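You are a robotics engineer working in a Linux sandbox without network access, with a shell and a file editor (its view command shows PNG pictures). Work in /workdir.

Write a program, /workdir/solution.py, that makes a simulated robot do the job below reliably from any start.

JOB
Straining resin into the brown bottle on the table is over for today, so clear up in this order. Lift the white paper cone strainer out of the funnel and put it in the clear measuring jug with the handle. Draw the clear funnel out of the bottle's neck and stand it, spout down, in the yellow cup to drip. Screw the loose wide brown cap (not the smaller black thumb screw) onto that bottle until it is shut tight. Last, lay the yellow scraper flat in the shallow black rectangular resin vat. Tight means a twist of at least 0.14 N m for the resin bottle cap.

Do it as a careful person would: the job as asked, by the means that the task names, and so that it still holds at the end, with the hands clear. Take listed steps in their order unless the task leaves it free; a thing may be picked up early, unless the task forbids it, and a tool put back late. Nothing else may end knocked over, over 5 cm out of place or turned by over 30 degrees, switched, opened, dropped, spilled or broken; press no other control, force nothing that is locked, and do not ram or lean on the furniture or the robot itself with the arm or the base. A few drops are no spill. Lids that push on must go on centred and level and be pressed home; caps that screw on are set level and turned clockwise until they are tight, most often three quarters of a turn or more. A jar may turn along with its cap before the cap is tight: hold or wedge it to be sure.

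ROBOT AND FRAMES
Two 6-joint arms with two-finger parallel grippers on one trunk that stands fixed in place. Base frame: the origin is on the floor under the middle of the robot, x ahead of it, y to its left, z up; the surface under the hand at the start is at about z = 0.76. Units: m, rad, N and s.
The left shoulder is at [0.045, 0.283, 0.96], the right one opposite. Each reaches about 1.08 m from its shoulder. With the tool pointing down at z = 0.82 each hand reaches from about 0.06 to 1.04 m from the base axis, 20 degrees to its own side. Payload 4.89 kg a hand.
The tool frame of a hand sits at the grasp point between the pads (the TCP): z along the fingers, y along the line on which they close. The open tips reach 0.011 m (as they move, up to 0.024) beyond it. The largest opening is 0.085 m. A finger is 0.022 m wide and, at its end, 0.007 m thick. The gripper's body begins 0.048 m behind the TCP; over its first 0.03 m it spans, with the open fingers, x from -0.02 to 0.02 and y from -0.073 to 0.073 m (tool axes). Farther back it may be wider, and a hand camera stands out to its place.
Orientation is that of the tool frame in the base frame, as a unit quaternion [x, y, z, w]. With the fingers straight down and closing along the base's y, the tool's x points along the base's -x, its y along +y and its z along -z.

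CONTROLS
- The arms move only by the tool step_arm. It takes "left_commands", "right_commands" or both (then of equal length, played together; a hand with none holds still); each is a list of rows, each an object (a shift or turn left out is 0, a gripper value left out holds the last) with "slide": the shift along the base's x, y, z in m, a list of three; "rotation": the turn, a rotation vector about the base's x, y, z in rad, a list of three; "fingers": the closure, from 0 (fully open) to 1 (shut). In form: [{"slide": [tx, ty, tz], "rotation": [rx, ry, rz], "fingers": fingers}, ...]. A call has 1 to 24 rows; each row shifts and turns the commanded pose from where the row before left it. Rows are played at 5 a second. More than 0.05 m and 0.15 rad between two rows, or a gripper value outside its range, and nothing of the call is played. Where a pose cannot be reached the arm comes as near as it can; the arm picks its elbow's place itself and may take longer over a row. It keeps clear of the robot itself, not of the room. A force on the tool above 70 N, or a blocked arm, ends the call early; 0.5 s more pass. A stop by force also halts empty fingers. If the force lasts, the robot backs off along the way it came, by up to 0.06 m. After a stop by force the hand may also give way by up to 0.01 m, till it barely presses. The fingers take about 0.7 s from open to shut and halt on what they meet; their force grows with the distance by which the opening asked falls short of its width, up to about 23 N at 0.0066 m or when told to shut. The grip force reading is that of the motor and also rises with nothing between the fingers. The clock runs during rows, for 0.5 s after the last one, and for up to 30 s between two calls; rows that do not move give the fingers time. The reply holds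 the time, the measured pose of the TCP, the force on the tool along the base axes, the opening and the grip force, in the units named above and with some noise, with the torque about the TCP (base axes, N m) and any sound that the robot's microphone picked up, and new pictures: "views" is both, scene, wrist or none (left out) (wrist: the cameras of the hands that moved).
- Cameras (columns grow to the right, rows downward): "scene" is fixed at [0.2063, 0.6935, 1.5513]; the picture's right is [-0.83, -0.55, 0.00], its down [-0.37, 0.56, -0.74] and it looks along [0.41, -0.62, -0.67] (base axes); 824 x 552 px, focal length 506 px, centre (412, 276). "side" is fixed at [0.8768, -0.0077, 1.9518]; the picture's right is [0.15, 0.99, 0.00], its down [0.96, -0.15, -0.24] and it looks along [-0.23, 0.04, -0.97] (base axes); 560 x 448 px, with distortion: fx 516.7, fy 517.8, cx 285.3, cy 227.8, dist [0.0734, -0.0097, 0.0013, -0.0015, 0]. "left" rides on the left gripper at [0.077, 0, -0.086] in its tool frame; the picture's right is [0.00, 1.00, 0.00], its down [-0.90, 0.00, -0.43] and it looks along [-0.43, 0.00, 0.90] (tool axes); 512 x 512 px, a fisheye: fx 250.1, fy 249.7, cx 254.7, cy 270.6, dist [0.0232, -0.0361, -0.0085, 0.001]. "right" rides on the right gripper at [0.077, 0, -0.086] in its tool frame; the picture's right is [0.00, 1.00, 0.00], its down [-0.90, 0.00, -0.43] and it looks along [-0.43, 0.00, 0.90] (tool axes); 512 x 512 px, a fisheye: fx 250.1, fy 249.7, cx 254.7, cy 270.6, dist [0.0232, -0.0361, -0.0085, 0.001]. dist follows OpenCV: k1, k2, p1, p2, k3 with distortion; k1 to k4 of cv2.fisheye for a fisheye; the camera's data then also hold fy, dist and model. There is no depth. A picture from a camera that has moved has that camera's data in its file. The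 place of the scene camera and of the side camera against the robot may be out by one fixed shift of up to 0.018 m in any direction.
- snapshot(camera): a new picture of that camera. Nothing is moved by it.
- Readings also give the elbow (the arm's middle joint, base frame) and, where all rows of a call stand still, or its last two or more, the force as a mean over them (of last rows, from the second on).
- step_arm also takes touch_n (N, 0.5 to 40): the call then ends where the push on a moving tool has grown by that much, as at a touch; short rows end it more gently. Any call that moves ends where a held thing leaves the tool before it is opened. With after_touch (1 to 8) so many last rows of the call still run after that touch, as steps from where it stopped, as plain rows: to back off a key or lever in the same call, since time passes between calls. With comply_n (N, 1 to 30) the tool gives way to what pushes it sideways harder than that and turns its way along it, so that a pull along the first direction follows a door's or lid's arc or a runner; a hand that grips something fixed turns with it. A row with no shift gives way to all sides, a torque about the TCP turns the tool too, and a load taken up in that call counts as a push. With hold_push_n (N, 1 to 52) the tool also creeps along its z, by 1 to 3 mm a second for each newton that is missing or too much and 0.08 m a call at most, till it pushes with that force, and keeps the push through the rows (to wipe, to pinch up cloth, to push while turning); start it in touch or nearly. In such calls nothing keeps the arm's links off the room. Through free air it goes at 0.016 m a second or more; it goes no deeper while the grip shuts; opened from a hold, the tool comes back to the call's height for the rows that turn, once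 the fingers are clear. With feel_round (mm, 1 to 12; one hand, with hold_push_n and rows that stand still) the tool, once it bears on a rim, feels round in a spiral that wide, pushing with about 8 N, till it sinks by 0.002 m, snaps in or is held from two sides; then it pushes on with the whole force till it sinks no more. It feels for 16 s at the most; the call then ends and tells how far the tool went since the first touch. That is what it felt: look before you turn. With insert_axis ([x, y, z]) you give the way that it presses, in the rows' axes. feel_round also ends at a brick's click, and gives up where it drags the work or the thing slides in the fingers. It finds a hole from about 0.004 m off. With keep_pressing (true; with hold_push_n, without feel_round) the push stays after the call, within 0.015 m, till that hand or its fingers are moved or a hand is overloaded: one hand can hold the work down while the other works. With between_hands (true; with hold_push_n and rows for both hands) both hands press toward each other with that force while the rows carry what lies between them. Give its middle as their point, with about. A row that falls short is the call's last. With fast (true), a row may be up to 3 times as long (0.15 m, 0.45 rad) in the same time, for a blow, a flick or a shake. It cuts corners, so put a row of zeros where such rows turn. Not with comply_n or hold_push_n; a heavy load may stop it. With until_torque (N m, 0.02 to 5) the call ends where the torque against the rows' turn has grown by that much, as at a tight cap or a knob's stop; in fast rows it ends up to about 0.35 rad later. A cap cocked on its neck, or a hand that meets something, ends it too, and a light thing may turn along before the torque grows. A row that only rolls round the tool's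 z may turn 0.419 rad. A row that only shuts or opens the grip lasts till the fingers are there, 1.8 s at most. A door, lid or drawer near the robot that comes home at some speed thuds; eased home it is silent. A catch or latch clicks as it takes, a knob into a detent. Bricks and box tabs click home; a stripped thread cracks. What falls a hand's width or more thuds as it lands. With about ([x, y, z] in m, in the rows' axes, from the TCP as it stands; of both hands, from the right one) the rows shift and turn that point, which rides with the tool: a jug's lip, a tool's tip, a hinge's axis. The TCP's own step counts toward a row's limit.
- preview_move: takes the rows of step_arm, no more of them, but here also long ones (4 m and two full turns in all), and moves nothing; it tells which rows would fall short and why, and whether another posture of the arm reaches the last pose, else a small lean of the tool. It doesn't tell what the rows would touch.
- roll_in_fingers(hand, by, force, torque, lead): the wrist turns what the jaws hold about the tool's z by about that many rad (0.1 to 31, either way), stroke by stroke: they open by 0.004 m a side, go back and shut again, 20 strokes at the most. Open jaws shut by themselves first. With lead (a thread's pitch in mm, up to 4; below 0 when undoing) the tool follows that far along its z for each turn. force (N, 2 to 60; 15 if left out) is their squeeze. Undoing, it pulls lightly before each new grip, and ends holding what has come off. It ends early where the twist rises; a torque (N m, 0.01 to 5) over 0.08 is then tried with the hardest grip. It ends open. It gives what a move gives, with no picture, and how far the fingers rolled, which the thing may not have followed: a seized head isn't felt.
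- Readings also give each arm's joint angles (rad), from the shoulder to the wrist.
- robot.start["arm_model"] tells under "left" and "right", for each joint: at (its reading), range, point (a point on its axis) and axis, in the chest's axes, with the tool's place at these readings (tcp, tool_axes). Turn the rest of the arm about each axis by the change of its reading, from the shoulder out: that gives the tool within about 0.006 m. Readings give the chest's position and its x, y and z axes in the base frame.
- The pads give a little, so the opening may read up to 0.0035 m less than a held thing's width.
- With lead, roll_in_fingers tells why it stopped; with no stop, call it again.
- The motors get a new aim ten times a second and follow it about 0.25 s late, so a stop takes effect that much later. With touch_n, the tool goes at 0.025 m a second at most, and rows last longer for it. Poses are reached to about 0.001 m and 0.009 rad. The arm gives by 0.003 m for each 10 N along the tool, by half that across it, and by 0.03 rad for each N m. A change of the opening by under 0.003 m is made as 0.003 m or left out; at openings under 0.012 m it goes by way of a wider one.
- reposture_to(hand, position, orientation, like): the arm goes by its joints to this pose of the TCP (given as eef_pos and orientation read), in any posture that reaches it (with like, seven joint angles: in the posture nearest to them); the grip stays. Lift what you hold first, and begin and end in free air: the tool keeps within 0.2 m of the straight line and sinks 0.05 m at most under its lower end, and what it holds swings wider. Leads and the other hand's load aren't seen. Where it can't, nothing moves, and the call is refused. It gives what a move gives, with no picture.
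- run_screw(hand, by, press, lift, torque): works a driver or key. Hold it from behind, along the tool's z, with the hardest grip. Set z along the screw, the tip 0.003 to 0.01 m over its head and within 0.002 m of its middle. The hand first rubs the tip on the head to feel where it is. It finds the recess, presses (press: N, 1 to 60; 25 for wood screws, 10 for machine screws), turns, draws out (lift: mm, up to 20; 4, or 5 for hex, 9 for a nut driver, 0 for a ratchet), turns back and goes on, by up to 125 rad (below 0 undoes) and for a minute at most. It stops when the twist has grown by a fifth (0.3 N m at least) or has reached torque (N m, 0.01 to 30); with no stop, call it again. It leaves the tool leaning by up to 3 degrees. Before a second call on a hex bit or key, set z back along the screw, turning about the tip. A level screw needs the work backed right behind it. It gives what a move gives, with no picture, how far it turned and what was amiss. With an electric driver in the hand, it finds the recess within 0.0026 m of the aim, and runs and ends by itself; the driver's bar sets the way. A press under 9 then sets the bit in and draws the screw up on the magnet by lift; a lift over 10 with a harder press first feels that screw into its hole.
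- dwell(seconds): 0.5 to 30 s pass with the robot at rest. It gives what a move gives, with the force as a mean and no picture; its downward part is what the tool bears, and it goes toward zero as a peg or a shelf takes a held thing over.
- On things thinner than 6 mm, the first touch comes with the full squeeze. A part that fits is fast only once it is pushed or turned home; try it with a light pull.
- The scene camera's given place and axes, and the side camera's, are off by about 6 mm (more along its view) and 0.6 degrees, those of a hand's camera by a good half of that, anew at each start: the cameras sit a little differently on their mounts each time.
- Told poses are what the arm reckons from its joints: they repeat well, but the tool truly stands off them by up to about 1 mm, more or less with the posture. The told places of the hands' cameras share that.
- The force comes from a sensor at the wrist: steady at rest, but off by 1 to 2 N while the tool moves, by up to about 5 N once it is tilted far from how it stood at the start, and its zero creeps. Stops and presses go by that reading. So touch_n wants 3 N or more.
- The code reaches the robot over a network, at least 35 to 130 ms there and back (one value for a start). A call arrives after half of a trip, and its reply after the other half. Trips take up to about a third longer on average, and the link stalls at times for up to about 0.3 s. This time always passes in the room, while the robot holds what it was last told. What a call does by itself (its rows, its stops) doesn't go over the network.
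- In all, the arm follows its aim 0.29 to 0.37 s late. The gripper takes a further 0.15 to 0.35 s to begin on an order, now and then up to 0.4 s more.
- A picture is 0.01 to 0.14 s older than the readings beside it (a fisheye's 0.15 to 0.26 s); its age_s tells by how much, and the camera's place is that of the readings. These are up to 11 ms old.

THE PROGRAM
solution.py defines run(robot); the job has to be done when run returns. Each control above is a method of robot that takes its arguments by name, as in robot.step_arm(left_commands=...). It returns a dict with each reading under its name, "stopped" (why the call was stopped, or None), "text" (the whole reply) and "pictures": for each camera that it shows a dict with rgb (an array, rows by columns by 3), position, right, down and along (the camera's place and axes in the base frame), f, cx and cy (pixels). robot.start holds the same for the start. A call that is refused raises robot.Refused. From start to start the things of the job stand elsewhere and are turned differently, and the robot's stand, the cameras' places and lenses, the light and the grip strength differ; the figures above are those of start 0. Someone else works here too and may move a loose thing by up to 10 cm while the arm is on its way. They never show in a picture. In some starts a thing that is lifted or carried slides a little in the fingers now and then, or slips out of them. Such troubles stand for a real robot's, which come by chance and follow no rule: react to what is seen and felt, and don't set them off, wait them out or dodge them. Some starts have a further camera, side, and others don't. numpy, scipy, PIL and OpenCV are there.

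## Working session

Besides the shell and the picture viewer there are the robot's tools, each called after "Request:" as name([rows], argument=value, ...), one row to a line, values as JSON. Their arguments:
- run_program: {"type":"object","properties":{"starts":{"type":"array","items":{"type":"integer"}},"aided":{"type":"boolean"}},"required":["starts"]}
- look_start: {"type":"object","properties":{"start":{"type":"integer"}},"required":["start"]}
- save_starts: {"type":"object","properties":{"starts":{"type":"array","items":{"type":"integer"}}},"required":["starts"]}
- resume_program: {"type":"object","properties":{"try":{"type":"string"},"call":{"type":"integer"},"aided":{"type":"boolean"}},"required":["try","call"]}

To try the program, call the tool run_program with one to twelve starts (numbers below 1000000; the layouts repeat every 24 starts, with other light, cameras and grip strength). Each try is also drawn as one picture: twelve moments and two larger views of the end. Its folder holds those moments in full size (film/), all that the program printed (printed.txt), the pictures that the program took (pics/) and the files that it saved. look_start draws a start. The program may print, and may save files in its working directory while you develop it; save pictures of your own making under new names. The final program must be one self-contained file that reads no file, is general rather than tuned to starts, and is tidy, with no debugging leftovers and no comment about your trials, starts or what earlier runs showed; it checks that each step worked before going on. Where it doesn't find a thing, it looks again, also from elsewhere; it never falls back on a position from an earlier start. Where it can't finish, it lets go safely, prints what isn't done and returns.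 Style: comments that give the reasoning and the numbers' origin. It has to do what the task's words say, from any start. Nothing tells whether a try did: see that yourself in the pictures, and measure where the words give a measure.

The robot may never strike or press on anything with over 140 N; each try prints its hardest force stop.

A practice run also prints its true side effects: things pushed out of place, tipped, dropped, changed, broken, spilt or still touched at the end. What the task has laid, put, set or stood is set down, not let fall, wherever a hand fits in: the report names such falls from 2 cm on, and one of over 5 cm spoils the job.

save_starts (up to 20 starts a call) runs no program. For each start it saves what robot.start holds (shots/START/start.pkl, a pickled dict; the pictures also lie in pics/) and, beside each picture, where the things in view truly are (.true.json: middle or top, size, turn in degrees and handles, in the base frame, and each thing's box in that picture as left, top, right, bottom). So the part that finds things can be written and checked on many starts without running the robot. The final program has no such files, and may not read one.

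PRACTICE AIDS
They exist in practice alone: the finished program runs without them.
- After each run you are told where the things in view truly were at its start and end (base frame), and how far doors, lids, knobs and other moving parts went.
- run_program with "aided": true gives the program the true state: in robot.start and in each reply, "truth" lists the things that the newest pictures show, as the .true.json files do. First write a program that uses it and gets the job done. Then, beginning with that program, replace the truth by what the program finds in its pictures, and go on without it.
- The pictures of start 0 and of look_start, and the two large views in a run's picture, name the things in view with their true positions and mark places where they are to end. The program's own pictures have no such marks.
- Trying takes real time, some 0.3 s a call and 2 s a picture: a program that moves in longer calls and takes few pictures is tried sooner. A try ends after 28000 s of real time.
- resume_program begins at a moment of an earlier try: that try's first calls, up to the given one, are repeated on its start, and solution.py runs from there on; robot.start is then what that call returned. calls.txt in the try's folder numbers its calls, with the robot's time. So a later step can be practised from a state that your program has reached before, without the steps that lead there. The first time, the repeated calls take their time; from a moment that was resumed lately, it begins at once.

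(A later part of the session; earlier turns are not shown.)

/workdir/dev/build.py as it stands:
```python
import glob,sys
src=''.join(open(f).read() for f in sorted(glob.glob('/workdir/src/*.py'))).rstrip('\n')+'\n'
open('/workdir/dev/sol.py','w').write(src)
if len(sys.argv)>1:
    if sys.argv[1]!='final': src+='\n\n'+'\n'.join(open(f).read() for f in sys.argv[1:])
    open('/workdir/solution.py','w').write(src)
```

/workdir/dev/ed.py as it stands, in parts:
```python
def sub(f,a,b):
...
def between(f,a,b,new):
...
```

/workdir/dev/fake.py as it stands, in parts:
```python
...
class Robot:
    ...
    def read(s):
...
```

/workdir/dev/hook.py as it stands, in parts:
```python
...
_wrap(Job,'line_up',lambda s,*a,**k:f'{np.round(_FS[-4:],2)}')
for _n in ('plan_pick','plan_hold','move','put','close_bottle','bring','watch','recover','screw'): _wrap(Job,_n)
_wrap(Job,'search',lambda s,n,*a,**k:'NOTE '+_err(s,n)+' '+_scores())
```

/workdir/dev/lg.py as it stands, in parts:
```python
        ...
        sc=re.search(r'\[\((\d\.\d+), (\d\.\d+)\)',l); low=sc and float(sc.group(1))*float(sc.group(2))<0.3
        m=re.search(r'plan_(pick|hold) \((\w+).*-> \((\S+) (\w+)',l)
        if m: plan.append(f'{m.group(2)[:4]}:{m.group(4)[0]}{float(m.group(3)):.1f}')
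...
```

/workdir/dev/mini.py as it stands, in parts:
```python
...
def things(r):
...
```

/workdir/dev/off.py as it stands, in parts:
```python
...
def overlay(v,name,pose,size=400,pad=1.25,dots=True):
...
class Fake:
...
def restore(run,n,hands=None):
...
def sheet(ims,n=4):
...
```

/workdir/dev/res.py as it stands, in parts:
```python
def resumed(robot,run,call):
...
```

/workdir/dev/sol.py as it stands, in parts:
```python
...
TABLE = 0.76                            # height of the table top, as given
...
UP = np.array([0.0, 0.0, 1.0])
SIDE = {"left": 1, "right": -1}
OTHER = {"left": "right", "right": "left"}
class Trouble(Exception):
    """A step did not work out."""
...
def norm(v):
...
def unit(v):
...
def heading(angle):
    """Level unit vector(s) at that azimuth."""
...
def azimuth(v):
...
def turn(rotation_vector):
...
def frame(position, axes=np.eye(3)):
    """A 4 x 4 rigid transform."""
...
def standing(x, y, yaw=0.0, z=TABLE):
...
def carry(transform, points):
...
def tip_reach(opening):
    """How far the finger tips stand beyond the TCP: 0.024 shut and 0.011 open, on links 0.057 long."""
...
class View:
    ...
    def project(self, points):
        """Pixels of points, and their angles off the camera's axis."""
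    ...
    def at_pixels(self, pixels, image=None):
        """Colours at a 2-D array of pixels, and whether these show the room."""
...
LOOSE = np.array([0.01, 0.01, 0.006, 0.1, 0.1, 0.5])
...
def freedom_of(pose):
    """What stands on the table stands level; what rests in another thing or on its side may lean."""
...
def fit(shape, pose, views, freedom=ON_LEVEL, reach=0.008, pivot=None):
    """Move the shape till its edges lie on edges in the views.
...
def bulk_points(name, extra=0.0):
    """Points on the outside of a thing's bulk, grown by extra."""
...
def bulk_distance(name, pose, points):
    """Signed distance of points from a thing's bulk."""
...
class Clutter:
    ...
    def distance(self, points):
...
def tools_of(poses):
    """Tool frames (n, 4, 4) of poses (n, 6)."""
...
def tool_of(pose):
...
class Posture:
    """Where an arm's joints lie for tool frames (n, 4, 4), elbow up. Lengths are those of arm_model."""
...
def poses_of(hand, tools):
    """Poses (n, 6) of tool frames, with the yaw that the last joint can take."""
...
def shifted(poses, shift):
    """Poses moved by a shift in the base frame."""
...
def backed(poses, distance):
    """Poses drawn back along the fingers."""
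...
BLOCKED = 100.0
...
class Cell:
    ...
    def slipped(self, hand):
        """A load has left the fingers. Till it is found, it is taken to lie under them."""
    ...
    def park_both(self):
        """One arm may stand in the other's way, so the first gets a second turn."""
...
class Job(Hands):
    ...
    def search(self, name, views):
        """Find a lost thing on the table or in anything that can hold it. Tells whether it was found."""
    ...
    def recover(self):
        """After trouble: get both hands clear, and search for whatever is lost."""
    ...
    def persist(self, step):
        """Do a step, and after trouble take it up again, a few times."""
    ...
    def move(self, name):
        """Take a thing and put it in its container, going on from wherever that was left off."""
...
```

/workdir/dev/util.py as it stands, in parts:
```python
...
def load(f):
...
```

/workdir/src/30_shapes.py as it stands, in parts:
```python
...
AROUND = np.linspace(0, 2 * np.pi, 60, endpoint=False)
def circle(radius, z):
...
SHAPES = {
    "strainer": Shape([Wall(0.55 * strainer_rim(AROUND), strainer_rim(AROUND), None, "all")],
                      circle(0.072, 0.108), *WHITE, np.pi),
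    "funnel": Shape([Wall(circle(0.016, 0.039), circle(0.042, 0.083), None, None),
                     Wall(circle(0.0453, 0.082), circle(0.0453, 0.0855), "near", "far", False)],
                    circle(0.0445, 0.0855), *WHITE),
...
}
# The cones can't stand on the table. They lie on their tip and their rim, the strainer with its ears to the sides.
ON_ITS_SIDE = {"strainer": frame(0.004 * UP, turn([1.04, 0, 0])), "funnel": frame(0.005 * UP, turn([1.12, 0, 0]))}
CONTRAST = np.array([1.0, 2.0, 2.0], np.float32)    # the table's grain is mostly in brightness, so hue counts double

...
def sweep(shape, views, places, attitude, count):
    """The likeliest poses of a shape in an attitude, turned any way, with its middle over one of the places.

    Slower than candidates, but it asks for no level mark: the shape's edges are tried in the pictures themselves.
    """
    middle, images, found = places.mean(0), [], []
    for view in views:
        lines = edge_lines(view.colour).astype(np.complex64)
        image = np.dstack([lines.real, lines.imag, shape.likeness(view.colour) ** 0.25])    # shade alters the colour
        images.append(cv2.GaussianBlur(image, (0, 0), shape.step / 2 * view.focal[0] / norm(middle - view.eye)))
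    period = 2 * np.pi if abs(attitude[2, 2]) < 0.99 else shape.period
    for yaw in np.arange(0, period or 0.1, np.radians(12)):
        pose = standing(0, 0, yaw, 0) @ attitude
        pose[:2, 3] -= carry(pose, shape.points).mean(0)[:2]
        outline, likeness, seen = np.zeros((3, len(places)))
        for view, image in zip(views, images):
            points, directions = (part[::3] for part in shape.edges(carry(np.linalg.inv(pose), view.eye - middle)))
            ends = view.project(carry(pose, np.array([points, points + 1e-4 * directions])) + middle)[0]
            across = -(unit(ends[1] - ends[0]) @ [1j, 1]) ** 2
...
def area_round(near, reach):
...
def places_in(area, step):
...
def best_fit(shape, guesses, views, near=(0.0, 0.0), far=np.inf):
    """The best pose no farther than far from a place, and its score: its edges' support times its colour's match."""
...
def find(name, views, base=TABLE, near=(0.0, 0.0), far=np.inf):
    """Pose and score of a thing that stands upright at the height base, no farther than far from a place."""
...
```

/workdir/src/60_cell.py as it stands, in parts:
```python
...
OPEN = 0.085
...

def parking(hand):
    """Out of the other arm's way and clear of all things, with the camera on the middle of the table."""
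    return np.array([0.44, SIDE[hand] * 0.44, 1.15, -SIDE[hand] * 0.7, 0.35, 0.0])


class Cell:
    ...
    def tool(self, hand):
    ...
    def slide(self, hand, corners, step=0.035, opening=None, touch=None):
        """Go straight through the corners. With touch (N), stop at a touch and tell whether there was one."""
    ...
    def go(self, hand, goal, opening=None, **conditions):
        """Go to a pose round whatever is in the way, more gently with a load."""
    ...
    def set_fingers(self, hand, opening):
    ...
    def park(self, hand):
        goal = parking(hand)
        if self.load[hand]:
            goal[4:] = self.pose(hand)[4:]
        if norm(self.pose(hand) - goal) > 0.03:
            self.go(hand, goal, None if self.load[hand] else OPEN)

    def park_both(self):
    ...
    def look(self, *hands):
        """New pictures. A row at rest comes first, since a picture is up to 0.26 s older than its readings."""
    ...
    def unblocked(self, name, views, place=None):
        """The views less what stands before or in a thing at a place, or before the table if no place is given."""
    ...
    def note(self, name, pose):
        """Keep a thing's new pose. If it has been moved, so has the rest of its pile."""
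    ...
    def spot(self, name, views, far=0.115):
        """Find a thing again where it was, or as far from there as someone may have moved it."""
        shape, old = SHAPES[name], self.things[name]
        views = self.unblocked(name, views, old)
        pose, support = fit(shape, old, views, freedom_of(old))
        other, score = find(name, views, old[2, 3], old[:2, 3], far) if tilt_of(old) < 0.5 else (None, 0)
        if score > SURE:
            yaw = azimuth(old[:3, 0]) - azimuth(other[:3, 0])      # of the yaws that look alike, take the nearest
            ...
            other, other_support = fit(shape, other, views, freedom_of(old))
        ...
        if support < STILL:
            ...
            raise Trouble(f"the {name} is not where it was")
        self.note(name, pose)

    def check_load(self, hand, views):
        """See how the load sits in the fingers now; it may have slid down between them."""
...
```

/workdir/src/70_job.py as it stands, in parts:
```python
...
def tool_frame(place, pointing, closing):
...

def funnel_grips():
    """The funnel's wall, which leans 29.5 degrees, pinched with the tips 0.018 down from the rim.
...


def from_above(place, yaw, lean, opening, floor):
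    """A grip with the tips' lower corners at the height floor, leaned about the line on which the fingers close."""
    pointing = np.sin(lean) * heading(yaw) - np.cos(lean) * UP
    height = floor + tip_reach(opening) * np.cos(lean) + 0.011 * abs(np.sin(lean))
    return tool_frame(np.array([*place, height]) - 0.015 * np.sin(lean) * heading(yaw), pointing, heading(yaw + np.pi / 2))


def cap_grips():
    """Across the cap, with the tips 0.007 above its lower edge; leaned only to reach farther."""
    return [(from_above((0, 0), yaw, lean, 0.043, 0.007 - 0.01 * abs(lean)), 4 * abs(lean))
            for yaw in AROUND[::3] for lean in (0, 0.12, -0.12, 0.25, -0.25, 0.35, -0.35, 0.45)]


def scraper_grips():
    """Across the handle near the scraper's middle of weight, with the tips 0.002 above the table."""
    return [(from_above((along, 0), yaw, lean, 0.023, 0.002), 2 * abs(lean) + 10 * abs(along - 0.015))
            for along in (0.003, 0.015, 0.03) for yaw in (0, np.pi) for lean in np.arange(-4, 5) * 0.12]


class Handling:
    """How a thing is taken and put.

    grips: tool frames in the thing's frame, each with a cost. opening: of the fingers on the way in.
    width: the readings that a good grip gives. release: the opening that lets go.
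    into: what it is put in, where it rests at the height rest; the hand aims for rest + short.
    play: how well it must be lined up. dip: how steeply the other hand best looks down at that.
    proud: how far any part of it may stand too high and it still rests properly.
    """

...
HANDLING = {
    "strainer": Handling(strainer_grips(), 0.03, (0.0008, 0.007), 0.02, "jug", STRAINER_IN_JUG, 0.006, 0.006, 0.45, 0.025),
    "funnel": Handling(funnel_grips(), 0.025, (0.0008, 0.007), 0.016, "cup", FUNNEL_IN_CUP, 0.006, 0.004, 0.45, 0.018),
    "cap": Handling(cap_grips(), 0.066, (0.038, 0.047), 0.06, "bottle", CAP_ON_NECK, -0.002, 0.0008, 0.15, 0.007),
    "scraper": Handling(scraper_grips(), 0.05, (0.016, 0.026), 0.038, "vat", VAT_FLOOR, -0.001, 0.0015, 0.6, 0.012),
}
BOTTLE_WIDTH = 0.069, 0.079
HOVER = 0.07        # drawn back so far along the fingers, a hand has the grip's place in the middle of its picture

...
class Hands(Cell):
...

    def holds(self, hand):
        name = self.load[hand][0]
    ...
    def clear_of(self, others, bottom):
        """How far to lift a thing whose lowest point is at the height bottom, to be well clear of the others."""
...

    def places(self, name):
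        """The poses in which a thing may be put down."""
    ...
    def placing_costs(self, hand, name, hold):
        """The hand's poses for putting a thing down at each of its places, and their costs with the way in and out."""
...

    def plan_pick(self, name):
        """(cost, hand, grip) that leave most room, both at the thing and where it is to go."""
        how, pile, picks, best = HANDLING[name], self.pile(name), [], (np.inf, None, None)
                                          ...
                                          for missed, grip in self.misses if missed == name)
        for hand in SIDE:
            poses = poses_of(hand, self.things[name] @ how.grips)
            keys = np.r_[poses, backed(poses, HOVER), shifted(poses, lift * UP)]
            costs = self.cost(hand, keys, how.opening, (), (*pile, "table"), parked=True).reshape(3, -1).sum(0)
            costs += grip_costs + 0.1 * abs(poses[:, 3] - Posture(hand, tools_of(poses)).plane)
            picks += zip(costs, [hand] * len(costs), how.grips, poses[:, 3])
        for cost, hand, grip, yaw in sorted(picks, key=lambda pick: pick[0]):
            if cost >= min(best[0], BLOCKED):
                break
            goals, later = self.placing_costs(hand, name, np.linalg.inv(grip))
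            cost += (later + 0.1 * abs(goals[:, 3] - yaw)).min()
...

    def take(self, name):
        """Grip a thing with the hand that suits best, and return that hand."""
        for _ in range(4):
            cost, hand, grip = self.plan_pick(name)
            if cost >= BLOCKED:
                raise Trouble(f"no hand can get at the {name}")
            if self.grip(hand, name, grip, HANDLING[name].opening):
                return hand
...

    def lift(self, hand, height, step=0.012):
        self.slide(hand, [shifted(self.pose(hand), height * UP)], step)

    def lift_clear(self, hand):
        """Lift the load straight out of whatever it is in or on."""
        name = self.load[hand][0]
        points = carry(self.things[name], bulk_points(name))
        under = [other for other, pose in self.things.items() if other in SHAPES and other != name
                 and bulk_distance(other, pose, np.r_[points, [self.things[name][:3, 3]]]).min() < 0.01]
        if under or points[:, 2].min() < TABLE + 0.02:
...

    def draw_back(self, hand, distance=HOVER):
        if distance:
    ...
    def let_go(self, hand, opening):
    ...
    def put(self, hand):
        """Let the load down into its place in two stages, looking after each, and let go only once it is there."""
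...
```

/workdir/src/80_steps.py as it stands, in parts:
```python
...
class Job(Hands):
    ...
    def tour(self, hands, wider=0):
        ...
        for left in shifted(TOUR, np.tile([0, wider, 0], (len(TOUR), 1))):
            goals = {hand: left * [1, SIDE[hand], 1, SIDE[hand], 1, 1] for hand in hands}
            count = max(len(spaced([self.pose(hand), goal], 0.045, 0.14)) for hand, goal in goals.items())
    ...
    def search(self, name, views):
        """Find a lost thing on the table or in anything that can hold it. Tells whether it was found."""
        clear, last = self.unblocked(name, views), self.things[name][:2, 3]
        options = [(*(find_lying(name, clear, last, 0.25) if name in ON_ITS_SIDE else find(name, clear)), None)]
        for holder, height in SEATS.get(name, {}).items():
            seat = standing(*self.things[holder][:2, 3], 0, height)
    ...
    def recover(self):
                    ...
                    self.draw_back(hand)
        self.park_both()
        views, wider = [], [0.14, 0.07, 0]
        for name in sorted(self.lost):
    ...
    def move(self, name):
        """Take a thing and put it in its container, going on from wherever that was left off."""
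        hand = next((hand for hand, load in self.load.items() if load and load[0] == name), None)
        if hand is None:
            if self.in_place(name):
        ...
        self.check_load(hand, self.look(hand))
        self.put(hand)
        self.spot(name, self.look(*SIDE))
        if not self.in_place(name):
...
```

```bash
cd /workdir; cat > /tmp/e.py <<'EOF'
exec(open('dev/ed.py').read())
# shapes
between('30_shapes.py',"# The cones can't stand","CONTRAST =",'''
# How things come to lie after a fall, other than upright. On its side a cone rests on its tip and its rim.
OVERTURNED = {"funnel": frame(0.0855 * UP, turn([np.pi, 0, 0])), "cap": frame(0.0215 * UP, turn([np.pi, 0, 0]))}
FALLEN = {"strainer": [frame(0.004 * UP, turn([1.04, 0, 0]))],
          "funnel": [frame(0.005 * UP, turn([1.12, 0, 0])), OVERTURNED["funnel"]],
          "cap": [frame(0.0215 * UP, turn([np.pi / 2, 0, 0]))]}      # overturned, it has the outline that it has upright

''')
sub('30_shapes.py','''    middle, images, found = places.mean(0), [], []
''','''    middle, images, found = places.mean(0), [], []
    height = carry(attitude, shape.points)[:, 2].mean()
''')
sub('30_shapes.py','''        images.append(cv2.GaussianBlur(image, (0, 0), shape.step / 2 * view.focal[0] / norm(middle - view.eye)))
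''','''        distance = max(norm(middle + height * UP - view.eye), 0.15)
        images.append(cv2.GaussianBlur(image, (0, 0), shape.step / 2 * view.focal[0] / distance))
''')
open('src/30_shapes.py','a').write('''def right_way_up(pose, views):
    """The cap's pose, overturned if near views show it so: its open end is a bright thin rim round a darker inside."""
    hollow = 0.0
    for view in views:
        for sign, end in ((1, pose), (-1, pose @ OVERTURNED["cap"])):
            eye = carry(np.linalg.inv(end), view.eye) - 0.0215 * UP
            if norm(eye) < 0.25 and unit(eye)[2] > 0.35:
                rings = np.array([circle(radius, 0.0215) for radius in np.arange(0.015, 0.0221, 0.0005)])
                colour, shown = view.at_pixels(view.project(carry(end, rings))[0])
                bright = colour[:, shown.all(0), 0]
                if bright.shape[1] > 15:
                    ridge = np.minimum(bright[4:-1] - bright[:-5], 0.3).max(0)
                    hollow += sign * (np.median(ridge) - 0.12)
    return pose @ OVERTURNED["cap"] if hollow > 0 else pose


''')
# cell
sub('60_cell.py','''        goal = parking(hand)
        if self.load[hand]:
            goal[4:] = self.pose(hand)[4:]
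        if norm(self.pose(hand) - goal) > 0.03:
            self.go(hand, goal, None if self.load[hand] else OPEN)
''','''        if norm(self.pose(hand) - parking(hand)) > 0.03:
            self.go(hand, parking(hand), None if self.load[hand] else OPEN)
''')
sub('60_cell.py','''        self.note(name, pose)

    def check_load''','''        self.note(name, right_way_up(pose, views) if name == "cap" else pose)

    def check_load''')
sub('60_cell.py','''def parking(hand):
    """Out of the other arm's way and clear of all things, with the camera on the middle of the table."""
    return np.array([0.44, SIDE[hand] * 0.44, 1.15, -SIDE[hand] * 0.7, 0.35, 0.0])
''','''def mirrored(hand, left_pose):
    return np.asarray(left_pose) * [1, SIDE[hand], 1, SIDE[hand], 1, SIDE[hand]]


def parking(hand):
    """Out of the other arm's way and clear of all things, with the camera on the middle of the table."""
    return mirrored(hand, [0.44, 0.44, 1.15, -0.7, 0.35, 0.0])
''')
sub('80_steps.py','left * [1, SIDE[hand], 1, SIDE[hand], 1, 1]','mirrored(hand, left)')
# grips
between('70_job.py','def funnel_grips','def scraper_grips','''def from_above(place, yaw, lean, opening, floor):
    """A grip with the tips' lower corners at the height floor, leaned about the line on which the fingers close."""
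    pointing = np.sin(lean) * heading(yaw) - np.cos(lean) * UP
    height = floor + tip_reach(opening) * np.cos(lean) + 0.011 * abs(np.sin(lean))
    return tool_frame(np.array([*place, height]) - 0.015 * np.sin(lean) * heading(yaw), pointing, heading(yaw + np.pi / 2))


def funnel_grips():
    """The funnel's wall, which leans 29.5 degrees, pinched with the tips 0.018 down from the rim; its hanging tab
    lies under one of the strainer's ears, along x, so grips there cost more. Overturned, it is taken by its spout."""
    grips = []
    for out in heading(AROUND[::3]):
        pointing = -np.sin(0.515) * out - np.cos(0.515) * UP
        grips += [(tool_frame(0.042 * out + 0.086 * UP - 0.006 * pointing, pointing, way * out), 3.0 * (abs(out[0]) > 0.7))
                  for way in (-1, 1)]
    return grips + [(OVERTURNED["funnel"] @ from_above((0, 0), yaw, lean, 0.012, 0.0635), 4 * abs(lean))
                    for yaw in AROUND[::3] for lean in (0, 0.2, -0.2, 0.4, -0.4)]


def cap_grips():
    """Across the cap from either end, with the tips 0.007 short of the other end. They are leaned to reach
    farther, and steeply for a cap that lies on its side."""
    return [(end @ from_above((0, 0), yaw, way * lean, 0.043, max(0.007 - 0.01 * lean, 0.0015)), 4 * lean)
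            for end in (np.eye(4), OVERTURNED["cap"]) for yaw in AROUND[::3]
            for lean in (0, 0.12, 0.25, 0.35, 0.45, 0.75, 1.05) for way in ((-1, 1) if lean else (1,))]


''')
sub('70_job.py','Handling(funnel_grips(), 0.025, (0.0008, 0.007)','Handling(funnel_grips(), 0.028, (0.0008, 0.016)')
between('70_job.py','    def plan_pick','    def take(','''    def plan_pick(self, name, hands=SIDE):
        """(cost, hand, grip) that leave most room, both at the thing and where it is to go."""
        how, pile, picks, best = HANDLING[name], self.pile(name), [], (np.inf, None, None)
        resting = self.holder(name) is None
        lift = resting * self.clear_of(pile[:-1], self.things[name][2, 3])
        grip_costs = how.grip_costs + sum(2.0 * (abs(how.grips - grip)[:, :3, 3].max(1) < 0.025)
                                          * (abs(how.grips[:, :3, 1] @ grip[:3, 1]) > 0.85)
                                          for missed, grip in self.misses if missed == name)
        for hand in hands:
            poses = poses_of(hand, self.things[name] @ how.grips)
            keys = np.r_[poses, backed(poses, HOVER), shifted(poses, lift * UP)]
            costs = self.cost(hand, keys, how.opening, (), (*pile, "table"), parked=resting).reshape(3, -1).sum(0)
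            costs += grip_costs + 0.1 * abs(poses[:, 3] - Posture(hand, tools_of(poses)).plane)
            picks += zip(costs, [hand] * len(costs), how.grips, poses[:, 3])
        for cost, hand, grip, yaw in sorted(picks, key=lambda pick: pick[0]):
            if cost >= min(best[0], BLOCKED):
                break
            goals, later = self.placing_costs(hand, name, np.linalg.inv(grip))
            # A hand that can't put the thing in its place may still pass it on, as a last resort.
            cost += min((later + 0.1 * abs(goals[:, 3] - yaw)).min(), BLOCKED / 2 if resting else np.inf)
            if cost < best[0]:
                best = cost, hand, grip
        if best[0] >= BLOCKED:
            raise Trouble(f"no hand can get at the {name}")
        return best[1:]

    def close_on(self, hand, name, grip, opening):
        self.set_fingers(hand, 0)
        self.load[hand] = name, np.linalg.inv(self.tool(hand)) @ self.things[name]
        if not self.holds(hand):
            self.misses.append((name, grip))
            self.let_go(hand, opening)
            raise Trouble(f"the fingers missed the {name}")

    def advance(self, hand, name, grip, now, then):
        """Go along the fingers from one distance before a grip to another, and stop if they meet anything."""
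        pose = poses_of(hand, self.things[name] @ grip)[0]
        self.slide(hand, [backed(pose, now - 0.005), backed(pose, then)], 0.01, touch=3.5)
        if norm(self.pose(hand)[:3] - backed(pose, then)[:3]) > 0.004:
            self.misses.append((name, grip))
            self.draw_back(hand, HOVER - then)
            raise Trouble(f"the fingers met something on the way to the {name}")

    def grip(self, hand, name, grip, opening):
        """Take hold of a thing, with a fresh look before each stage of the way in. False if it lies otherwise."""
        planned = self.things[name] @ grip
        self.park(OTHER[hand])
        self.go(hand, backed(poses_of(hand, planned)[0], HOVER), opening)
        for now, then in ((HOVER, HOVER / 2), (HOVER / 2, 0), (0, 0)):
            self.spot(name, self.look(hand))
            seen = self.things[name] @ grip
            if abs(seen - planned)[:3, 3].max() > 0.012 or abs(seen - planned)[:3, :3].max() > 0.2:
                self.draw_back(hand, HOVER - now)
                return False
            if now:
                self.advance(hand, name, grip, now, then)
        self.close_on(hand, name, grip, opening)
        return True

''')
between('70_job.py','''            cost, hand, grip = self.plan_pick(name)''','''            if self.grip(hand, name, grip, HANDLING''','''            hand, grip = self.plan_pick(name)
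''')
sub('70_job.py','''"""(cost, hand, grip) that leave most room''','''"""The hand and the grip that leave most room''')
sub('70_job.py','''    def lift(self, hand''','''    def hand_over(self, giver):
        """Hold the load out for the other hand to take from the far end, which turns it over. Returns that hand."""
        name, taker = self.load[giver][0], OTHER[giver]
        opening = HANDLING[name].opening
        self.park(taker)
        self.go(giver, mirrored(giver, HOLDING_OUT))
        self.check_load(giver, self.look(*SIDE))
        grip = self.plan_pick(name, [taker])[1]
        self.go(taker, backed(poses_of(taker, self.things[name] @ grip)[0], HOVER), opening)
        self.advance(taker, name, grip, HOVER, 0)
        self.close_on(taker, name, grip, opening)
        self.let_go(giver, opening)
        return taker

    def lift(self, hand''')
sub('70_job.py','''    def holds(self, hand):''','''    def holder(self, name):
        return next((hand for hand, load in self.load.items() if load and load[0] == name), None)

    def holds(self, hand):''')
sub('70_job.py','''HOVER = 0.07 ''','''HOLDING_OUT = (0.55, 0.0, 1.12, 0.0, 0.8, -1.3)     # the left hand's pose for passing a thing to the right
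HOVER = 0.07 ''')
# steps
sub('80_steps.py','''        hand = next((hand for hand, load in self.load.items() if load and load[0] == name), None)
''','''        hand = self.holder(name)
''')
sub('80_steps.py','''        self.put(hand)
''','''        if self.placing_costs(hand, *self.load[hand])[1].min() >= BLOCKED:
            hand = self.hand_over(hand)
        self.put(hand)
''')
between('80_steps.py','''        clear, last =''','''        for holder, height in''','''        shape, clear = SHAPES[name], self.unblocked(name, views)
        options = [] if name in ("strainer", "funnel") else [(*find(name, clear), None)]        # cones don't stand
        places = places_in(area_round(self.things[name][:2, 3], 0.35), shape.step)
        places = places[self.clutter.distance(places + 0.02 * UP) > 0]
        for attitude in FALLEN.get(name, []) if name in self.unsettled else []:
            options.append((*best_fit(shape, sweep(shape, clear, places, attitude, 8), clear), None))
''')
EOF
python /tmp/e.py; cat > /tmp/t.py <<'EOF'
exec(open('dev/off.py').read())
# best fixed pose for holding out
rng=np.random.default_rng(0)
class J(Job):
    def pose(s,h): return s.P[h]
    def opening(s,h): return s.W[h]
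f=Fake(); f.start={}; j=J(f); j.things={}
holds=[('cap',OVERTURNED['cap']@from_above((0,0),0,l,0.043,0.005),0.043) for l in (0,0.35,-0.35)]+[('funnel',OVERTURNED['funnel']@from_above((0,0),0,l,0.012,0.0635),0.012) for l in (0,0.4,-0.4)]
def good(n):
    G=HANDLING[n].grips; k=G[:,2,2]<-0.8; return G[k],HANDLING[n].grip_costs[k]
def ev(p,show=False):
    j.P={'left':p,'right':parking('right')}; j.W={'left':0.043,'right':0.085}; j.things={}
    c0=j.cost('left',p[None],load=())[0]+0.2*j.cost('left',backed(p,0.07)[None],load=())[0]
    if c0>1: return 100+c0
    out=[]
    for n,g,w in holds:
        j.W['left']=w; j.things={n:tool_of(p)@np.linalg.inv(g)}; G,gc=good(n)
        P=poses_of('right',j.things[n]@G)
        c=j.cost('right',np.r_[P,backed(P,HOVER)],HANDLING[n].opening,(),(n,)).reshape(2,-1).sum(0)+gc+0.1*abs(P[:,3]-Posture('right',tools_of(P)).plane)
        out.append(c.min())
        if show: print(n,c.min().round(2),P[c.argmin()].round(2),(c<5).sum())
    return c0+np.mean(np.minimum(out,50))+0.2*abs(p[3])
R=[]
for i in range(500):
    yaw=rng.uniform(-2.5,2.5); az=-np.pi/2+rng.uniform(-1,1); a=rng.uniform(1.1,1.9)
    p=np.r_[rng.uniform(0.45,0.62),rng.uniform(-0.12,0.12),1.12,yaw,a*heading(az-yaw)[:2]]; R.append((ev(p),p))
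R.sort(key=lambda x:x[0])
for c,p in R[:4]:
    for k in range(120):
        q=p+rng.normal(size=6)*[0.02,0.02,0,0.1,0.1,0.1]; q[0]=min(q[0],0.62); e=ev(q)
        if e<c: c,p=e,q
    print(round(c,2),p.round(2),'pointing',tool_of(p)[:3,2].round(2),'closing',tool_of(p)[:3,1].round(2)); ev(p,True)
EOF
timeout 550 python /tmp/t.py
```

```text
0.3 [ 0.43 -0.11  1.12  0.01  0.83 -0.83] pointing [ 0.66 -0.64 -0.39] closing [ 0.3   0.7  -0.65]
cap 0.48 [ 0.45 -0.14  1.11  0.01 -1.39  1.4 ] 74
cap 0.51 [ 0.45 -0.14  1.1  -0.45 -1.78  1.3 ] 86
cap 0.5 [ 0.46 -0.13  1.11  0.33 -1.13  1.29] 83
funnel 0.12 [ 0.5  -0.19  1.12  0.86  0.21  1.45] 21
funnel 0.08 [ 0.48 -0.21  1.1   0.43 -0.04  1.72] 23
funnel 0.1 [ 0.49 -0.2   1.11 -1.14 -1.61 -0.2 ] 21
0.28 [ 0.61  0.24  1.12  0.   -1.22 -1.92] pointing [-0.41 -0.64  0.65] closing [-0.75 -0.17 -0.64]
cap 0.5 [0.59 0.22 1.14 0.44 0.73 0.47] 63
cap 0.52 [0.59 0.22 1.15 0.3  0.7  0.18] 73
cap 0.48 [0.6  0.21 1.14 0.58 0.79 0.74] 73
funnel 0.05 [ 0.53  0.19  1.17  1.14  0.88 -0.7 ] 38
funnel 0.09 [ 0.59  0.18  1.21  1.36  0.5  -0.02] 20
funnel 0.07 [ 0.54  0.16  1.16  1.21  1.17 -0.46] 29
0.29 [ 0.58  0.14  1.12 -0.   -1.11 -1.26] pointing [-0.66 -0.74  0.11] closing [-0.55  0.38 -0.74]
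cap 0.52 [0.55 0.12 1.12 0.12 1.09 0.97] 68
cap 0.55 [ 0.55  0.12  1.13 -0.09  0.97  0.76] 78
cap 0.47 [0.56 0.11 1.12 0.38 1.27 1.12] 73
funnel 0.09 [ 0.49  0.09  1.1   1.32  1.26 -1.35] 33
funnel 0.08 [ 0.53  0.06  1.16  1.15  1.11 -0.07] 35
funnel 0.02 [ 0.49  0.08  1.1   0.75  1.8  -0.22] 24
0.29 [ 0.54  0.18  1.12  0.01 -1.   -1.36] pointing [-0.58 -0.81  0.12] closing [-0.54  0.27 -0.8 ]
cap 0.51 [0.52 0.15 1.12 0.31 1.17 0.87] 66
cap 0.54 [0.52 0.15 1.13 0.08 1.05 0.68] 78
cap 0.48 [0.53 0.15 1.12 0.59 1.33 0.99] 69
funnel 0.06 [ 0.46  0.12  1.1   1.13  1.44 -1.  ] 33
funnel 0.09 [ 0.5   0.09  1.17  1.31  1.07 -0.17] 37
funnel 0.04 [ 0.47  0.1   1.1   0.97  1.79 -0.38] 26
```

```bash
cd /workdir; sed -i 's/HOLDING_OUT = (0.55, 0.0, 1.12, 0.0, 0.8, -1.3) /HOLDING_OUT = (0.56, 0.14, 1.12, 0.0, -0.9, -1.2)/' src/70_job.py; cat > /tmp/t.py <<'EOF'
exec(open('dev/off.py').read())
import re
def ridge(pose,view):
    end=pose; eye=carry(np.linalg.inv(end),view.eye)-0.0215*UP
    if norm(eye)<0.25 and unit(eye)[2]>0.35:
        rings=np.array([circle(r,0.0215) for r in np.arange(0.015,0.0221,0.0005)])
        colour,shown=view.at_pixels(view.project(carry(end,rings))[0]); b=colour[:,shown.all(0),0]
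        if b.shape[1]>15:
            r=(b[4:-1]-b[:-5]).max(0)
            return f'{np.median(r):.2f}/{np.percentile(r,25):.2f}'
for r in sorted(glob.glob('runs/021*'))+['runs/022_start22']:
    run=r.split('/')[1]; out=[]
    for l in open(r+'/log.txt'):
        m=re.match(r'#(\d+) .*(spot \(cap|check_load.* cap )',l)
        if m:
            j,V=restore(run,int(m.group(1)))
            p,_=fit(SHAPES['cap'],j.things['cap'],V,LOOSE)
            out+=[m.group(1)+':'+x for v in V for x in [ridge(p,v)] if x]
    print(run,*out)
EOF
python /tmp/t.py
```

```text
021_start10
021_start11 58:0.02/0.01 60:0.02/0.01 62:0.03/0.01 65:0.02/0.01 68:0.07/0.01 70:0.06/0.01 73:0.06/0.02 75:0.13/0.03 78:0.04/0.02 80:0.06/0.01 83:0.50/0.02 85:0.58/0.04 88:0.02/0.01 99:0.08/0.03
021_start12 78:0.03/0.02 80:0.03/0.02 83:0.04/0.03 89:0.04/0.03 92:0.04/0.02 94:0.04/0.03 97:0.03/0.02
021_start2 59:0.02/0.01 61:0.05/0.03 63:0.05/0.03 66:0.10/0.07 69:0.17/0.06 72:0.20/0.12 74:0.29/0.08 77:0.03/0.01 87:0.10/0.02
021_start4 56:0.03/0.02 58:0.04/0.02 60:0.04/0.02 63:0.09/0.05 66:0.08/0.02 68:0.03/0.00 71:0.07/0.01 73:0.06/0.02 76:0.02/0.01 87:0.08/0.05
021_start7 56:0.06/0.03 58:0.05/0.02 60:0.08/0.02 63:0.07/0.03 67:0.05/0.03 70:0.05/0.03 72:0.04/0.02 75:0.06/0.01 87:0.07/0.00
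021_start8 58:0.02/0.01 60:0.02/0.01 62:0.02/0.01 65:0.06/0.02 68:0.10/0.01 70:0.07/0.01 73:0.09/0.01 75:0.16/0.01 78:0.05/0.02 90:0.02/-0.00
021_start9 60:0.05/0.02 62:0.14/0.02 64:0.18/0.04 67:0.25/0.18 70:0.30/0.19 72:0.29/0.18 75:0.24/0.16 77:0.26/0.19 80:0.06/0.01 91:0.05/0.02
022_start22 113:0.03/0.01 115:0.03/0.02 117:0.03/0.02 120:0.06/0.03 130:0.36/0.28 132:0.30/0.25 134:0.30/0.26 146:0.35/0.30 148:0.33/0.26 150:0.33/0.28 153:0.38/0.31 163:0.05/0.01 165:0.05/0.02 167:0.12/0.06 170:0.26/0.19 173:0.37/0.15 175:0.38/0.11 178:0.32/0.17 180:0.28/0.16 183:0.07/0.03 193:0.04/0.01 197:0.03/0.01
```

```bash
cd /workdir; cat > /tmp/t.py <<'EOF'
exec(open('dev/off.py').read())
import re
def meas(pose,view):
    end=pose; eye=carry(np.linalg.inv(end),view.eye)-0.0215*UP
    if norm(eye)<0.25 and unit(eye)[2]>0.35:
        far=-heading(azimuth(eye)+np.linspace(-0.7,0.7,15))
        lines=np.array([far*0.0195+0.002*UP+d*(UP*(d>0)*1.5+far*(d<0)) for d in (-0.003,0.003)])
        colour,shown=view.at_pixels(view.project(carry(end,lines))[0]); b=colour[:,shown.all(0),0]
        if b.shape[1]>5: return f'{np.median(b[0]-b[1]):.2f}'
ims=[]
for r in sorted(glob.glob('runs/021*'))+['runs/022_start22']:
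    run=r.split('/')[1]; out=[]
    for l in open(r+'/log.txt'):
        m=re.match(r'#(\d+) .*(spot \(cap|check_load.* cap )',l)
        if m:
            j,V=restore(run,int(m.group(1)))
            p,_=fit(SHAPES['cap'],j.things['cap'],V,LOOSE)
            for v in V:
                x=meas(p,v)
                if x:
                    out.append(m.group(1)+':'+x)
                    if (run,int(m.group(1))) in (('021_start9',67),('021_start9',70),('021_start11',83),('022_start22',170),('022_start22',153),('022_start22',146)): ims.append(overlay(v,'cap',p,250,1.4,False))
    print(run,*out)
sheet(ims,6)
EOF
python /tmp/t.py
```

```text
021_start10
021_start11 58:-0.09 60:-0.15 62:-0.03 65:-0.04 68:0.00 70:-0.01 73:-0.00 75:-0.01 78:-0.01 80:0.00 83:-0.01 85:0.00 88:-0.01 99:0.07
021_start12 78:0.01 80:-0.00 83:0.01 89:0.01 92:0.01 94:-0.01 97:-0.00
021_start2 59:0.01 61:0.01 63:0.00 66:-0.01 69:0.04 72:0.03 74:0.04 77:0.02 87:0.02
021_start4 56:-0.00 58:0.01 60:0.00 63:0.00 66:-0.02 68:-0.01 71:-0.01 73:-0.01 76:0.01 87:0.01
021_start7 56:0.00 58:-0.01 60:-0.01 63:0.00 67:0.07 70:0.04 72:-0.01 75:-0.01 87:0.01
021_start8 58:0.01 60:-0.00 62:-0.00 65:0.01 68:-0.00 70:0.00 73:-0.01 75:-0.00 78:0.01 90:0.02
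021_start9 60:-0.00 62:0.00 64:0.00 67:-0.01 70:0.06 72:0.03 75:0.03 77:0.03 80:0.07 91:0.02
022_start22 113:-0.00 115:0.01 117:-0.00 120:0.00 130:0.41 132:0.37 134:0.16 146:0.34 148:0.35 150:0.08 153:0.07 163:0.13 165:0.16 167:0.05 170:0.04 173:0.03 175:0.03 178:0.04 180:0.01 183:0.02 193:0.00 197:0.02
```

View /workdir/out/m1.png

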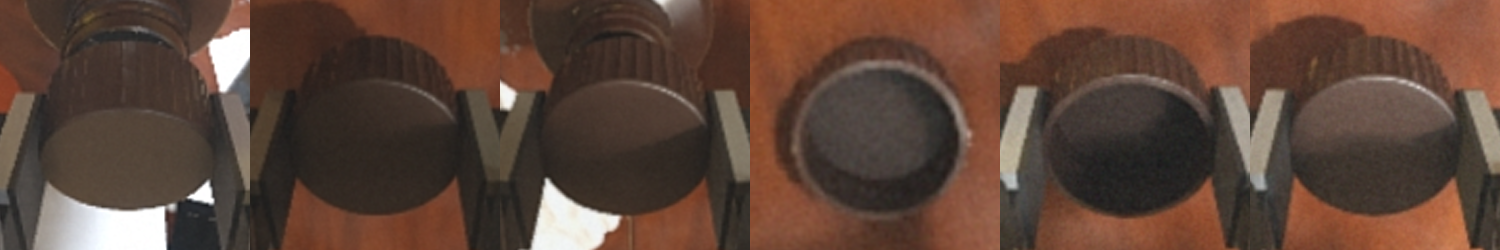

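```bash
cd /workdir; cat > /tmp/t.py <<'EOF'
exec(open('dev/off.py').read())
import re
T=set()
for f in glob.glob('shots/*/pics/*.true.json'):
    t=json.load(open(f)); t=t.get('things',t) if isinstance(t,dict) else t
    T|={(x['name'],x.get('tilt')) for x in t if 'cap' in x['name'] or 'scraper' in x['name']}
print(T)
def meas(pose,view):
    end=pose; eye=carry(np.linalg.inv(end),view.eye)-0.0215*UP
    if norm(eye)<0.25 and unit(eye)[2]>0.35:
        far=-heading(azimuth(eye)+np.linspace(-1.2,1.2,25))
        lines=far*np.arange(0.015,0.0211,0.0005)[:,None,None]+0.0215*UP
        colour,shown=view.at_pixels(view.project(carry(end,lines))[0]); b=colour[:,shown.all(0),0]
        if b.shape[1]>5:
            prof=np.median(b,1)
            return f'{(np.minimum(prof[-3:].max(),9)-prof[3:8].min()):.2f}'+('' if 0 else '')
for r in sorted(glob.glob('runs/021*'))+['runs/022_start22']:
    run=r.split('/')[1]; out=[]
    for l in open(r+'/log.txt'):
        m=re.match(r'#(\d+) .*(spot \(cap)',l)
        if m:
            j,V=restore(run,int(m.group(1)))
            p,_=fit(SHAPES['cap'],j.things['cap'],V,freedom_of(j.things['cap']))
            for v in V:
                x=meas(p,v)
                if x: out.append(m.group(1)+':'+x)
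    print(run,*out)
EOF
python /tmp/t.py
```

```text
{('plastic scraper', 0)}
021_start10
021_start11 58:-0.01 60:0.01 62:0.00 88:0.02 99:0.03
021_start12 78:0.01 80:0.02 97:0.07
021_start2 59:-0.00 61:0.01 63:0.02 77:-0.01 87:0.04
021_start4 56:0.02 58:0.01 60:0.04 76:0.03 87:0.05
021_start7 56:0.09 58:0.09 60:0.09 75:0.11 87:0.02
021_start8 58:0.01 60:0.01 62:0.02 78:0.04 90:-0.04
021_start9 60:0.07 62:0.09 64:0.09 80:-0.00 91:-0.00
022_start22 113:-0.01 115:0.01 117:0.03 130:0.50 132:0.29 134:0.24 146:0.51 148:0.29 150:0.30 163:0.05 165:0.02 167:0.10 183:0.15 193:-0.00 197:0.00
```

```bash
cd /workdir; cat > /tmp/e.py <<'EOF'
exec(open('dev/ed.py').read())
between('30_shapes.py','def right_way_up',None,'''def right_way_up(pose, views):
    """The cap's pose, overturned if a near view shows plainly that it is the other way up.

    On its far half, the open end has a rim 0.25 to 0.5 brighter than the inside; the closed end is even to about 0.1.
    """
    for view in views:
        for is_open, end in ((False, pose), (True, pose @ OVERTURNED["cap"])):
            eye = carry(np.linalg.inv(end), view.eye) - 0.0215 * UP
            arcs = np.linspace(0.0165, 0.021, 10)[:, None, None] * -heading(azimuth(eye) + np.linspace(-1.2, 1.2, 25))
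            colour, shown = view.at_pixels(view.project(carry(end, arcs + 0.0215 * UP))[0])
            if norm(eye) < 0.22 and unit(eye)[2] > 0.35 and shown.all(0).sum() > 8:
                bright = np.median(colour[:, shown.all(0), 0], 1)
                rim = bright[-3:].max() - bright[:5].min()
                if rim < 0.1 if is_open else rim > 0.22:
                    return pose @ OVERTURNED["cap"]
    return pose


''')
sub('dev/hook.py',"for _n in ('plan_pick',","for _n in ('hand_over','set_down','plan_pick',")
sub('dev/lg.py',r'''    m=re.search(r'plan_(pick|hold) \((\w+).*-> \((\S+) (\w+)',l)''',r'''    m=re.search(r'plan_(pick) \((\w+).*-> \((\w+)',l)
        if m: plan.append(f'{m.group(2)[:4]}:{m.group(3)[0]}')
        if 'hand_over' in l: plan.append('HANDOVER')
        m=re.search(r'plan_(hold) \((\w+).*-> \((\S+) (\w+)',l)''')
EOF
python /tmp/e.py; cat > /tmp/x.py <<'EOF'
def run(robot):
    job=resumed(robot,'022_start13',63)
    job.load={h:None for h in SIDE}; job.things['funnel']=standing(0.805,0.103); job.lost={'funnel'}; job.unsettled={'funnel'}
    job.recover()
    job.persist(lambda: job.move('funnel'))
    job.park_both()
EOF
python dev/build.py dev/hook.py dev/res.py /tmp/x.py; timeout 100 python dev/fake.py 0 | tail -3;  python dev/build.py dev/hook.py dev/res.py /tmp/x.py
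```

```text
Traceback (most recent call last):
  File "/workdir/dev/fake.py", line 71, in <module>
    for st in ('move_strainer','move_funnel','close_bottle','lay_scraper','clear_hands'): j.stage=st; getattr(j,st)()
                                                                                                      ~~~~~~~~~~~~~^^
  File "/workdir/dev/fake.py", line 48, in move_strainer
    def move_strainer(s): s.move('strainer')
                          ~~~~~~^^^^^^^^^^^^
  File "/workdir/dev/sol.py", line 1560, in move
    hand = self.take(name)
  File "/workdir/dev/sol.py", line 1277, in take
    hand, grip = self.plan_pick(name)
                 ~~~~~~~~~~~~~~^^^^^^
  File "/workdir/dev/fake.py", line 68, in <lambda>
    pp=j.plan_pick; j.plan_pick=lambda n,*a,**kw:(lambda o:(info.append(f'{n[:3]} {str(o[1])[0]} {o[0]:.1f}'),o)[1])(pp(n,*a,**kw))
                                                 ~~~~~~~~~~~~~~~~~~~~~~~~~~~~~~~~~~~~~~~~~~~~~~~~~~~~~~~~~~~~~~~~~~~^^^^^^^^^^^^^^^
  File "/workdir/dev/fake.py", line 68, in <lambda>
    pp=j.plan_pick; j.plan_pick=lambda n,*a,**kw:(lambda o:(info.append(f'{n[:3]} {str(o[1])[0]} {o[0]:.1f}'),o)[1])(pp(n,*a,**kw))
                                                                                                 ^^^^^^^^^^
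ValueError: Unknown format code 'f' for object of type 'str'
```

Request:
resume_program(try="022_start13", call=63, aided=true)

```text
start 13: the program crashed; ended at 227 s after 21 calls; force stops 0; side effects: funnel is still touched; picture: runs/024_start13/film.png
truly, at the start (base frame, m): paint strainer middle [0.825, 0.113, 0.98], turned 57.0 degrees; measuring jug middle [0.577, 0.398, 0.832], turned 117.0 degrees; funnel middle [0.827, 0.117, 0.934], turned 57.0 degrees; plastic beaker top [0.53, 0.001, 0.764], turned 152.0 degrees; grey resin bottle middle [0.825, 0.113, 0.844], turned 16.0 degrees; plastic scraper middle [0.889, -0.249, 0.765], turned -142.0 degrees; vat top [0.689, -0.229, 0.764], turned -91.0 degrees
truly, at the end (base frame, m): paint strainer middle [0.583, 0.386, 0.891], turned 16.0 degrees; measuring jug middle [0.577, 0.398, 0.832], turned 117.0 degrees; funnel middle [0.868, 0.049, 0.958], turned -36.0 degrees; plastic beaker top [0.53, 0.001, 0.764], turned 152.0 degrees; grey resin bottle middle [0.825, 0.113, 0.844], turned 16.0 degrees; plastic scraper middle [0.889, -0.249, 0.765], turned -142.0 degrees; vat top [0.689, -0.229, 0.764], turned -91.0 degrees; resin bottle cap middle [0.929, -0.039, 0.771], turned -90.0 degrees; plate thumb screw middle [0.991, 0.039, 0.768], turned -90.0 degrees; right vat clamp middle [1.154, 0.164, 0.917], turned to 0.0 degrees (shut 0.0, open 90.0); printer power switch middle [1.075, 0.17, 0.783], slid to -0.0 (shut 0.0, open 0.009); build plate middle [0.969, 0.276, 0.804], turned -75.0 degrees; printer print button middle [1.062, 0.215, 0.782], slid to -0.0 (shut 0.0, open 0.002); printer hood middle [1.187, -0.005, 0.891], turned -67.0 degrees; printer clean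 button middle [1.057, 0.24, 0.782], slid to -0.0 (shut 0.0, open 0.002); crumpled paper towel middle [0.942, 0.309, 0.765], its own corners [[0.936, 0.378, 0.764], [0.883, 0.301, 0.76], [0.963, 0.165, 0.766], [0.986, 0.317, 0.76]], 82% lying open
truly, parts that move: spray trigger turns from 0 (shut) to 26 (open) degrees: -0 at the start, -0 to -0 on the way, -0 at the end; easel back leg turns from 0 (shut) to 34 (open) degrees: -0 at the start, -0 to -0 on the way, -0 at the end; left vat clamp turns from 0 (shut) to 90 (open) degrees: 0 at the start, 0 to 0 on the way, 0 at the end; right vat clamp turns from 0 (shut) to 90 (open) degrees: 0 at the start, 0 to 0 on the way, 0 at the end; printer power switch slides from 0 (shut) to 9 (open) mm: -0 at the start, -0 to -0 on the way, -0 at the end; middle table drawer slides from 0 (shut) to 330 (open) mm: 0 at the start, 0 to 0 on the way, 0 at the end; lamp swing arm turns from 0 (shut) to 80 (open) degrees: 0 at the start, 0 to 0 on the way, 0 at the end; printer carriage slides from -88 (shut) to 55 (open) mm: -0 at the start, -0 to -0 on the way, -0 at the end
Traceback (most recent call last):
  File "solution.py", line 1793, in run
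    job.persist(lambda: job.move('funnel'))
    ~~~~~~~~~~~^^^^^^^^^^^^^^^^^^^^^^^^^^^^
  File "solution.py", line 1545, in persist
    self.recover()
    ~~~~~~~~~~~~^^
  File "solution.py", line 1725, in g
    try: r=f(self,*a,**k)
           ~^^^^^^^^^^^^^
  File "solution.py", line 1527, in recover
    self.lift_clear(hand)
    ~~~~~~~~~~~~~~~^^^^^^
  File "solution.py", line 1306, in lift_clear
    self.lift(hand, self.clear_of(under, points[:, 2].min()))
    ~~~~~~~~~^^^^^^^^^^^^^^^^^^^^^^^^^^^^^^^^^^^^^^^^^^^^^^^^
  File "solution.py", line 1297, in lift
    self.slide(hand, [shifted(self.pose(hand), height * UP)], step)
    ~~~~~~~~~~^^^^^^^^^^^^^^^^^^^^^^^^^^^^^^^^^^^^^^^^^^^^^^^^^^^^^
  File "solution.py", line 988, in slide
    raise Trouble(f"the {hand} arm fell short")
<run_path>.Trouble: the left arm fell short
```

```bash
cd /workdir; cut -c1-330 runs/024_start13/log.txt | head -40; sed -i "s/info.append(f'{n\[:3\]} {str(o\[1\])\[0\]} {o\[0\]:.1f}')/info.append(f'{n[:3]} {o[0][0]}')/" dev/fake.py
```

```text
#70 t191 search (funnel) -> True NOTE funnel [0.868, 0.045, 0.849] tilt 178 yaw -0 | err [-4, -4, 3] tilt 180 yaw -37.0 [(0.79, 0.89), (0.5, 0.84)] cpu 8.3
#70 t191 recover () -> None  cpu 8.5
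#70 t191 plan_pick (funnel) -> (left .)  
#73 t209 spot (funnel) -> 0.884 funnel [0.871, 0.046, 0.846] tilt 178 yaw -0 | err [-1, -3, 0] tilt 180 yaw -37.0 
#75 t213 spot (funnel) -> 0.683 funnel [0.872, 0.046, 0.846] tilt 179 yaw -0 | err [0, -3, 0] tilt 180 yaw -37.0 
#77 t216 spot (funnel) -> 0.784 funnel [0.871, 0.047, 0.845] tilt 179 yaw -0 | err [0, -2, -1] tilt 180 yaw -37.0 
#78 t218 grip (left funnel . 0.028) -> True w 0.0137 
#79 step_arm STOP ['left hand out of reach, approached as far as the arm can: row 10 (row 10: joint 3 at its end (1 is at the shoulder); short by 0.012 m and 0.0 rad)'] [[0.871, 0.046, 0.95]]
#79 move (funnel) RAISED Trouble('the left arm fell short')
#80 step_arm STOP ['left hand out of reach, approached as far as the arm can: row 2 (row 2: joint 3 at its end (1 is at the shoulder); short by 0.012 m and 0.0 rad)'] [[0.87, 0.047, 0.962]]
#80 recover () RAISED Trouble('the left arm fell short')
#81 step_arm STOP ['left hand out of reach, approached as far as the arm can: row 2 (row 2: joint 3 at its end (1 is at the shoulder); short by 0.012 m and 0.0 rad)'] [[0.868, 0.048, 0.973]]
#81 recover () RAISED Trouble('the left arm fell short')
#82 step_arm STOP ['left hand out of reach, approached as far as the arm can: row 2 (row 2: joint 3 at its end (1 is at the shoulder); short by 0.013 m and 0.0 rad)'] [[0.866, 0.049, 0.983]]
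#82 recover () RAISED Trouble('the left arm fell short')
#83 step_arm STOP ['left hand out of reach, approached as far as the arm can: row 2 (row 2: joint 3 at its end (1 is at the shoulder); short by 0.011 m and 0.0 rad)'] [[0.865, 0.049, 0.993]]
#83 recover () RAISED Trouble('the left arm fell short')
#84 step_arm STOP ['left hand out of reach, approached as far as the arm can: row 2 (row 2: joint 3 at its end (1 is at the shoulder); short by 0.011 m and 0.0 rad)'] [[0.863, 0.051, 1.002]]
#84 recover () RAISED Trouble('the left arm fell short')
```

```bash
cd /workdir; cat > /tmp/e.py <<'EOF'
exec(open('dev/ed.py').read())
between('70_job.py','    def lift_clear','    def draw_back','''    def lift_clear(self, hand):
        height = self.way_out(self.load[hand][0])
        if height:
            self.lift(hand, height)

''')
sub('70_job.py','''    def places(self, name):''','''    def way_out(self, name):
        """How far to lift a thing straight out of whatever it is in or on."""
        points = carry(self.things[name], bulk_points(name))
        bottom = points[:, 2].min()
        plumb_line = np.linspace(points.mean(0), [*points.mean(0)[:2], bottom - 0.015], 5)
        under = [other for other, pose in self.things.items()
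                 if other in SHAPES and other != name and bulk_distance(other, pose, plumb_line).min() < 0]
        return self.clear_of(under, bottom) if under or bottom < TABLE + 0.02 else 0.0

    def places(self, name):''')
sub('70_job.py','''        resting = self.holder(name) is None
        lift = resting * self.clear_of(pile[:-1], self.things[name][2, 3])
''','''        resting, lift = self.holder(name) is None, self.way_out(name)
''')
between('80_steps.py','''        for hand in SIDE:
            if self.load[hand] and not self.holds''','''        self.park_both()
        views, wider''','''        for hand in SIDE:
            with contextlib.suppress(Trouble):
                if self.load[hand] and not self.holds(hand):
                    self.slipped(hand)
                if self.load[hand]:
                    self.lift_clear(hand)
            here, back = self.cost(hand, np.array([self.pose(hand), backed(self.pose(hand), HOVER)]))
            if back < here and not self.load[hand]:
                self.draw_back(hand)
''')
EOF
python /tmp/e.py; python dev/build.py; timeout 100 python dev/fake.py 0 | tail -3;  python dev/build.py dev/hook.py dev/res.py /tmp/x.py
```

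```text
0  str l fun l cap r hl 3.3/0.08 hr 3.4/0.04 scr r | arm:-0 | 181s cpu3
```

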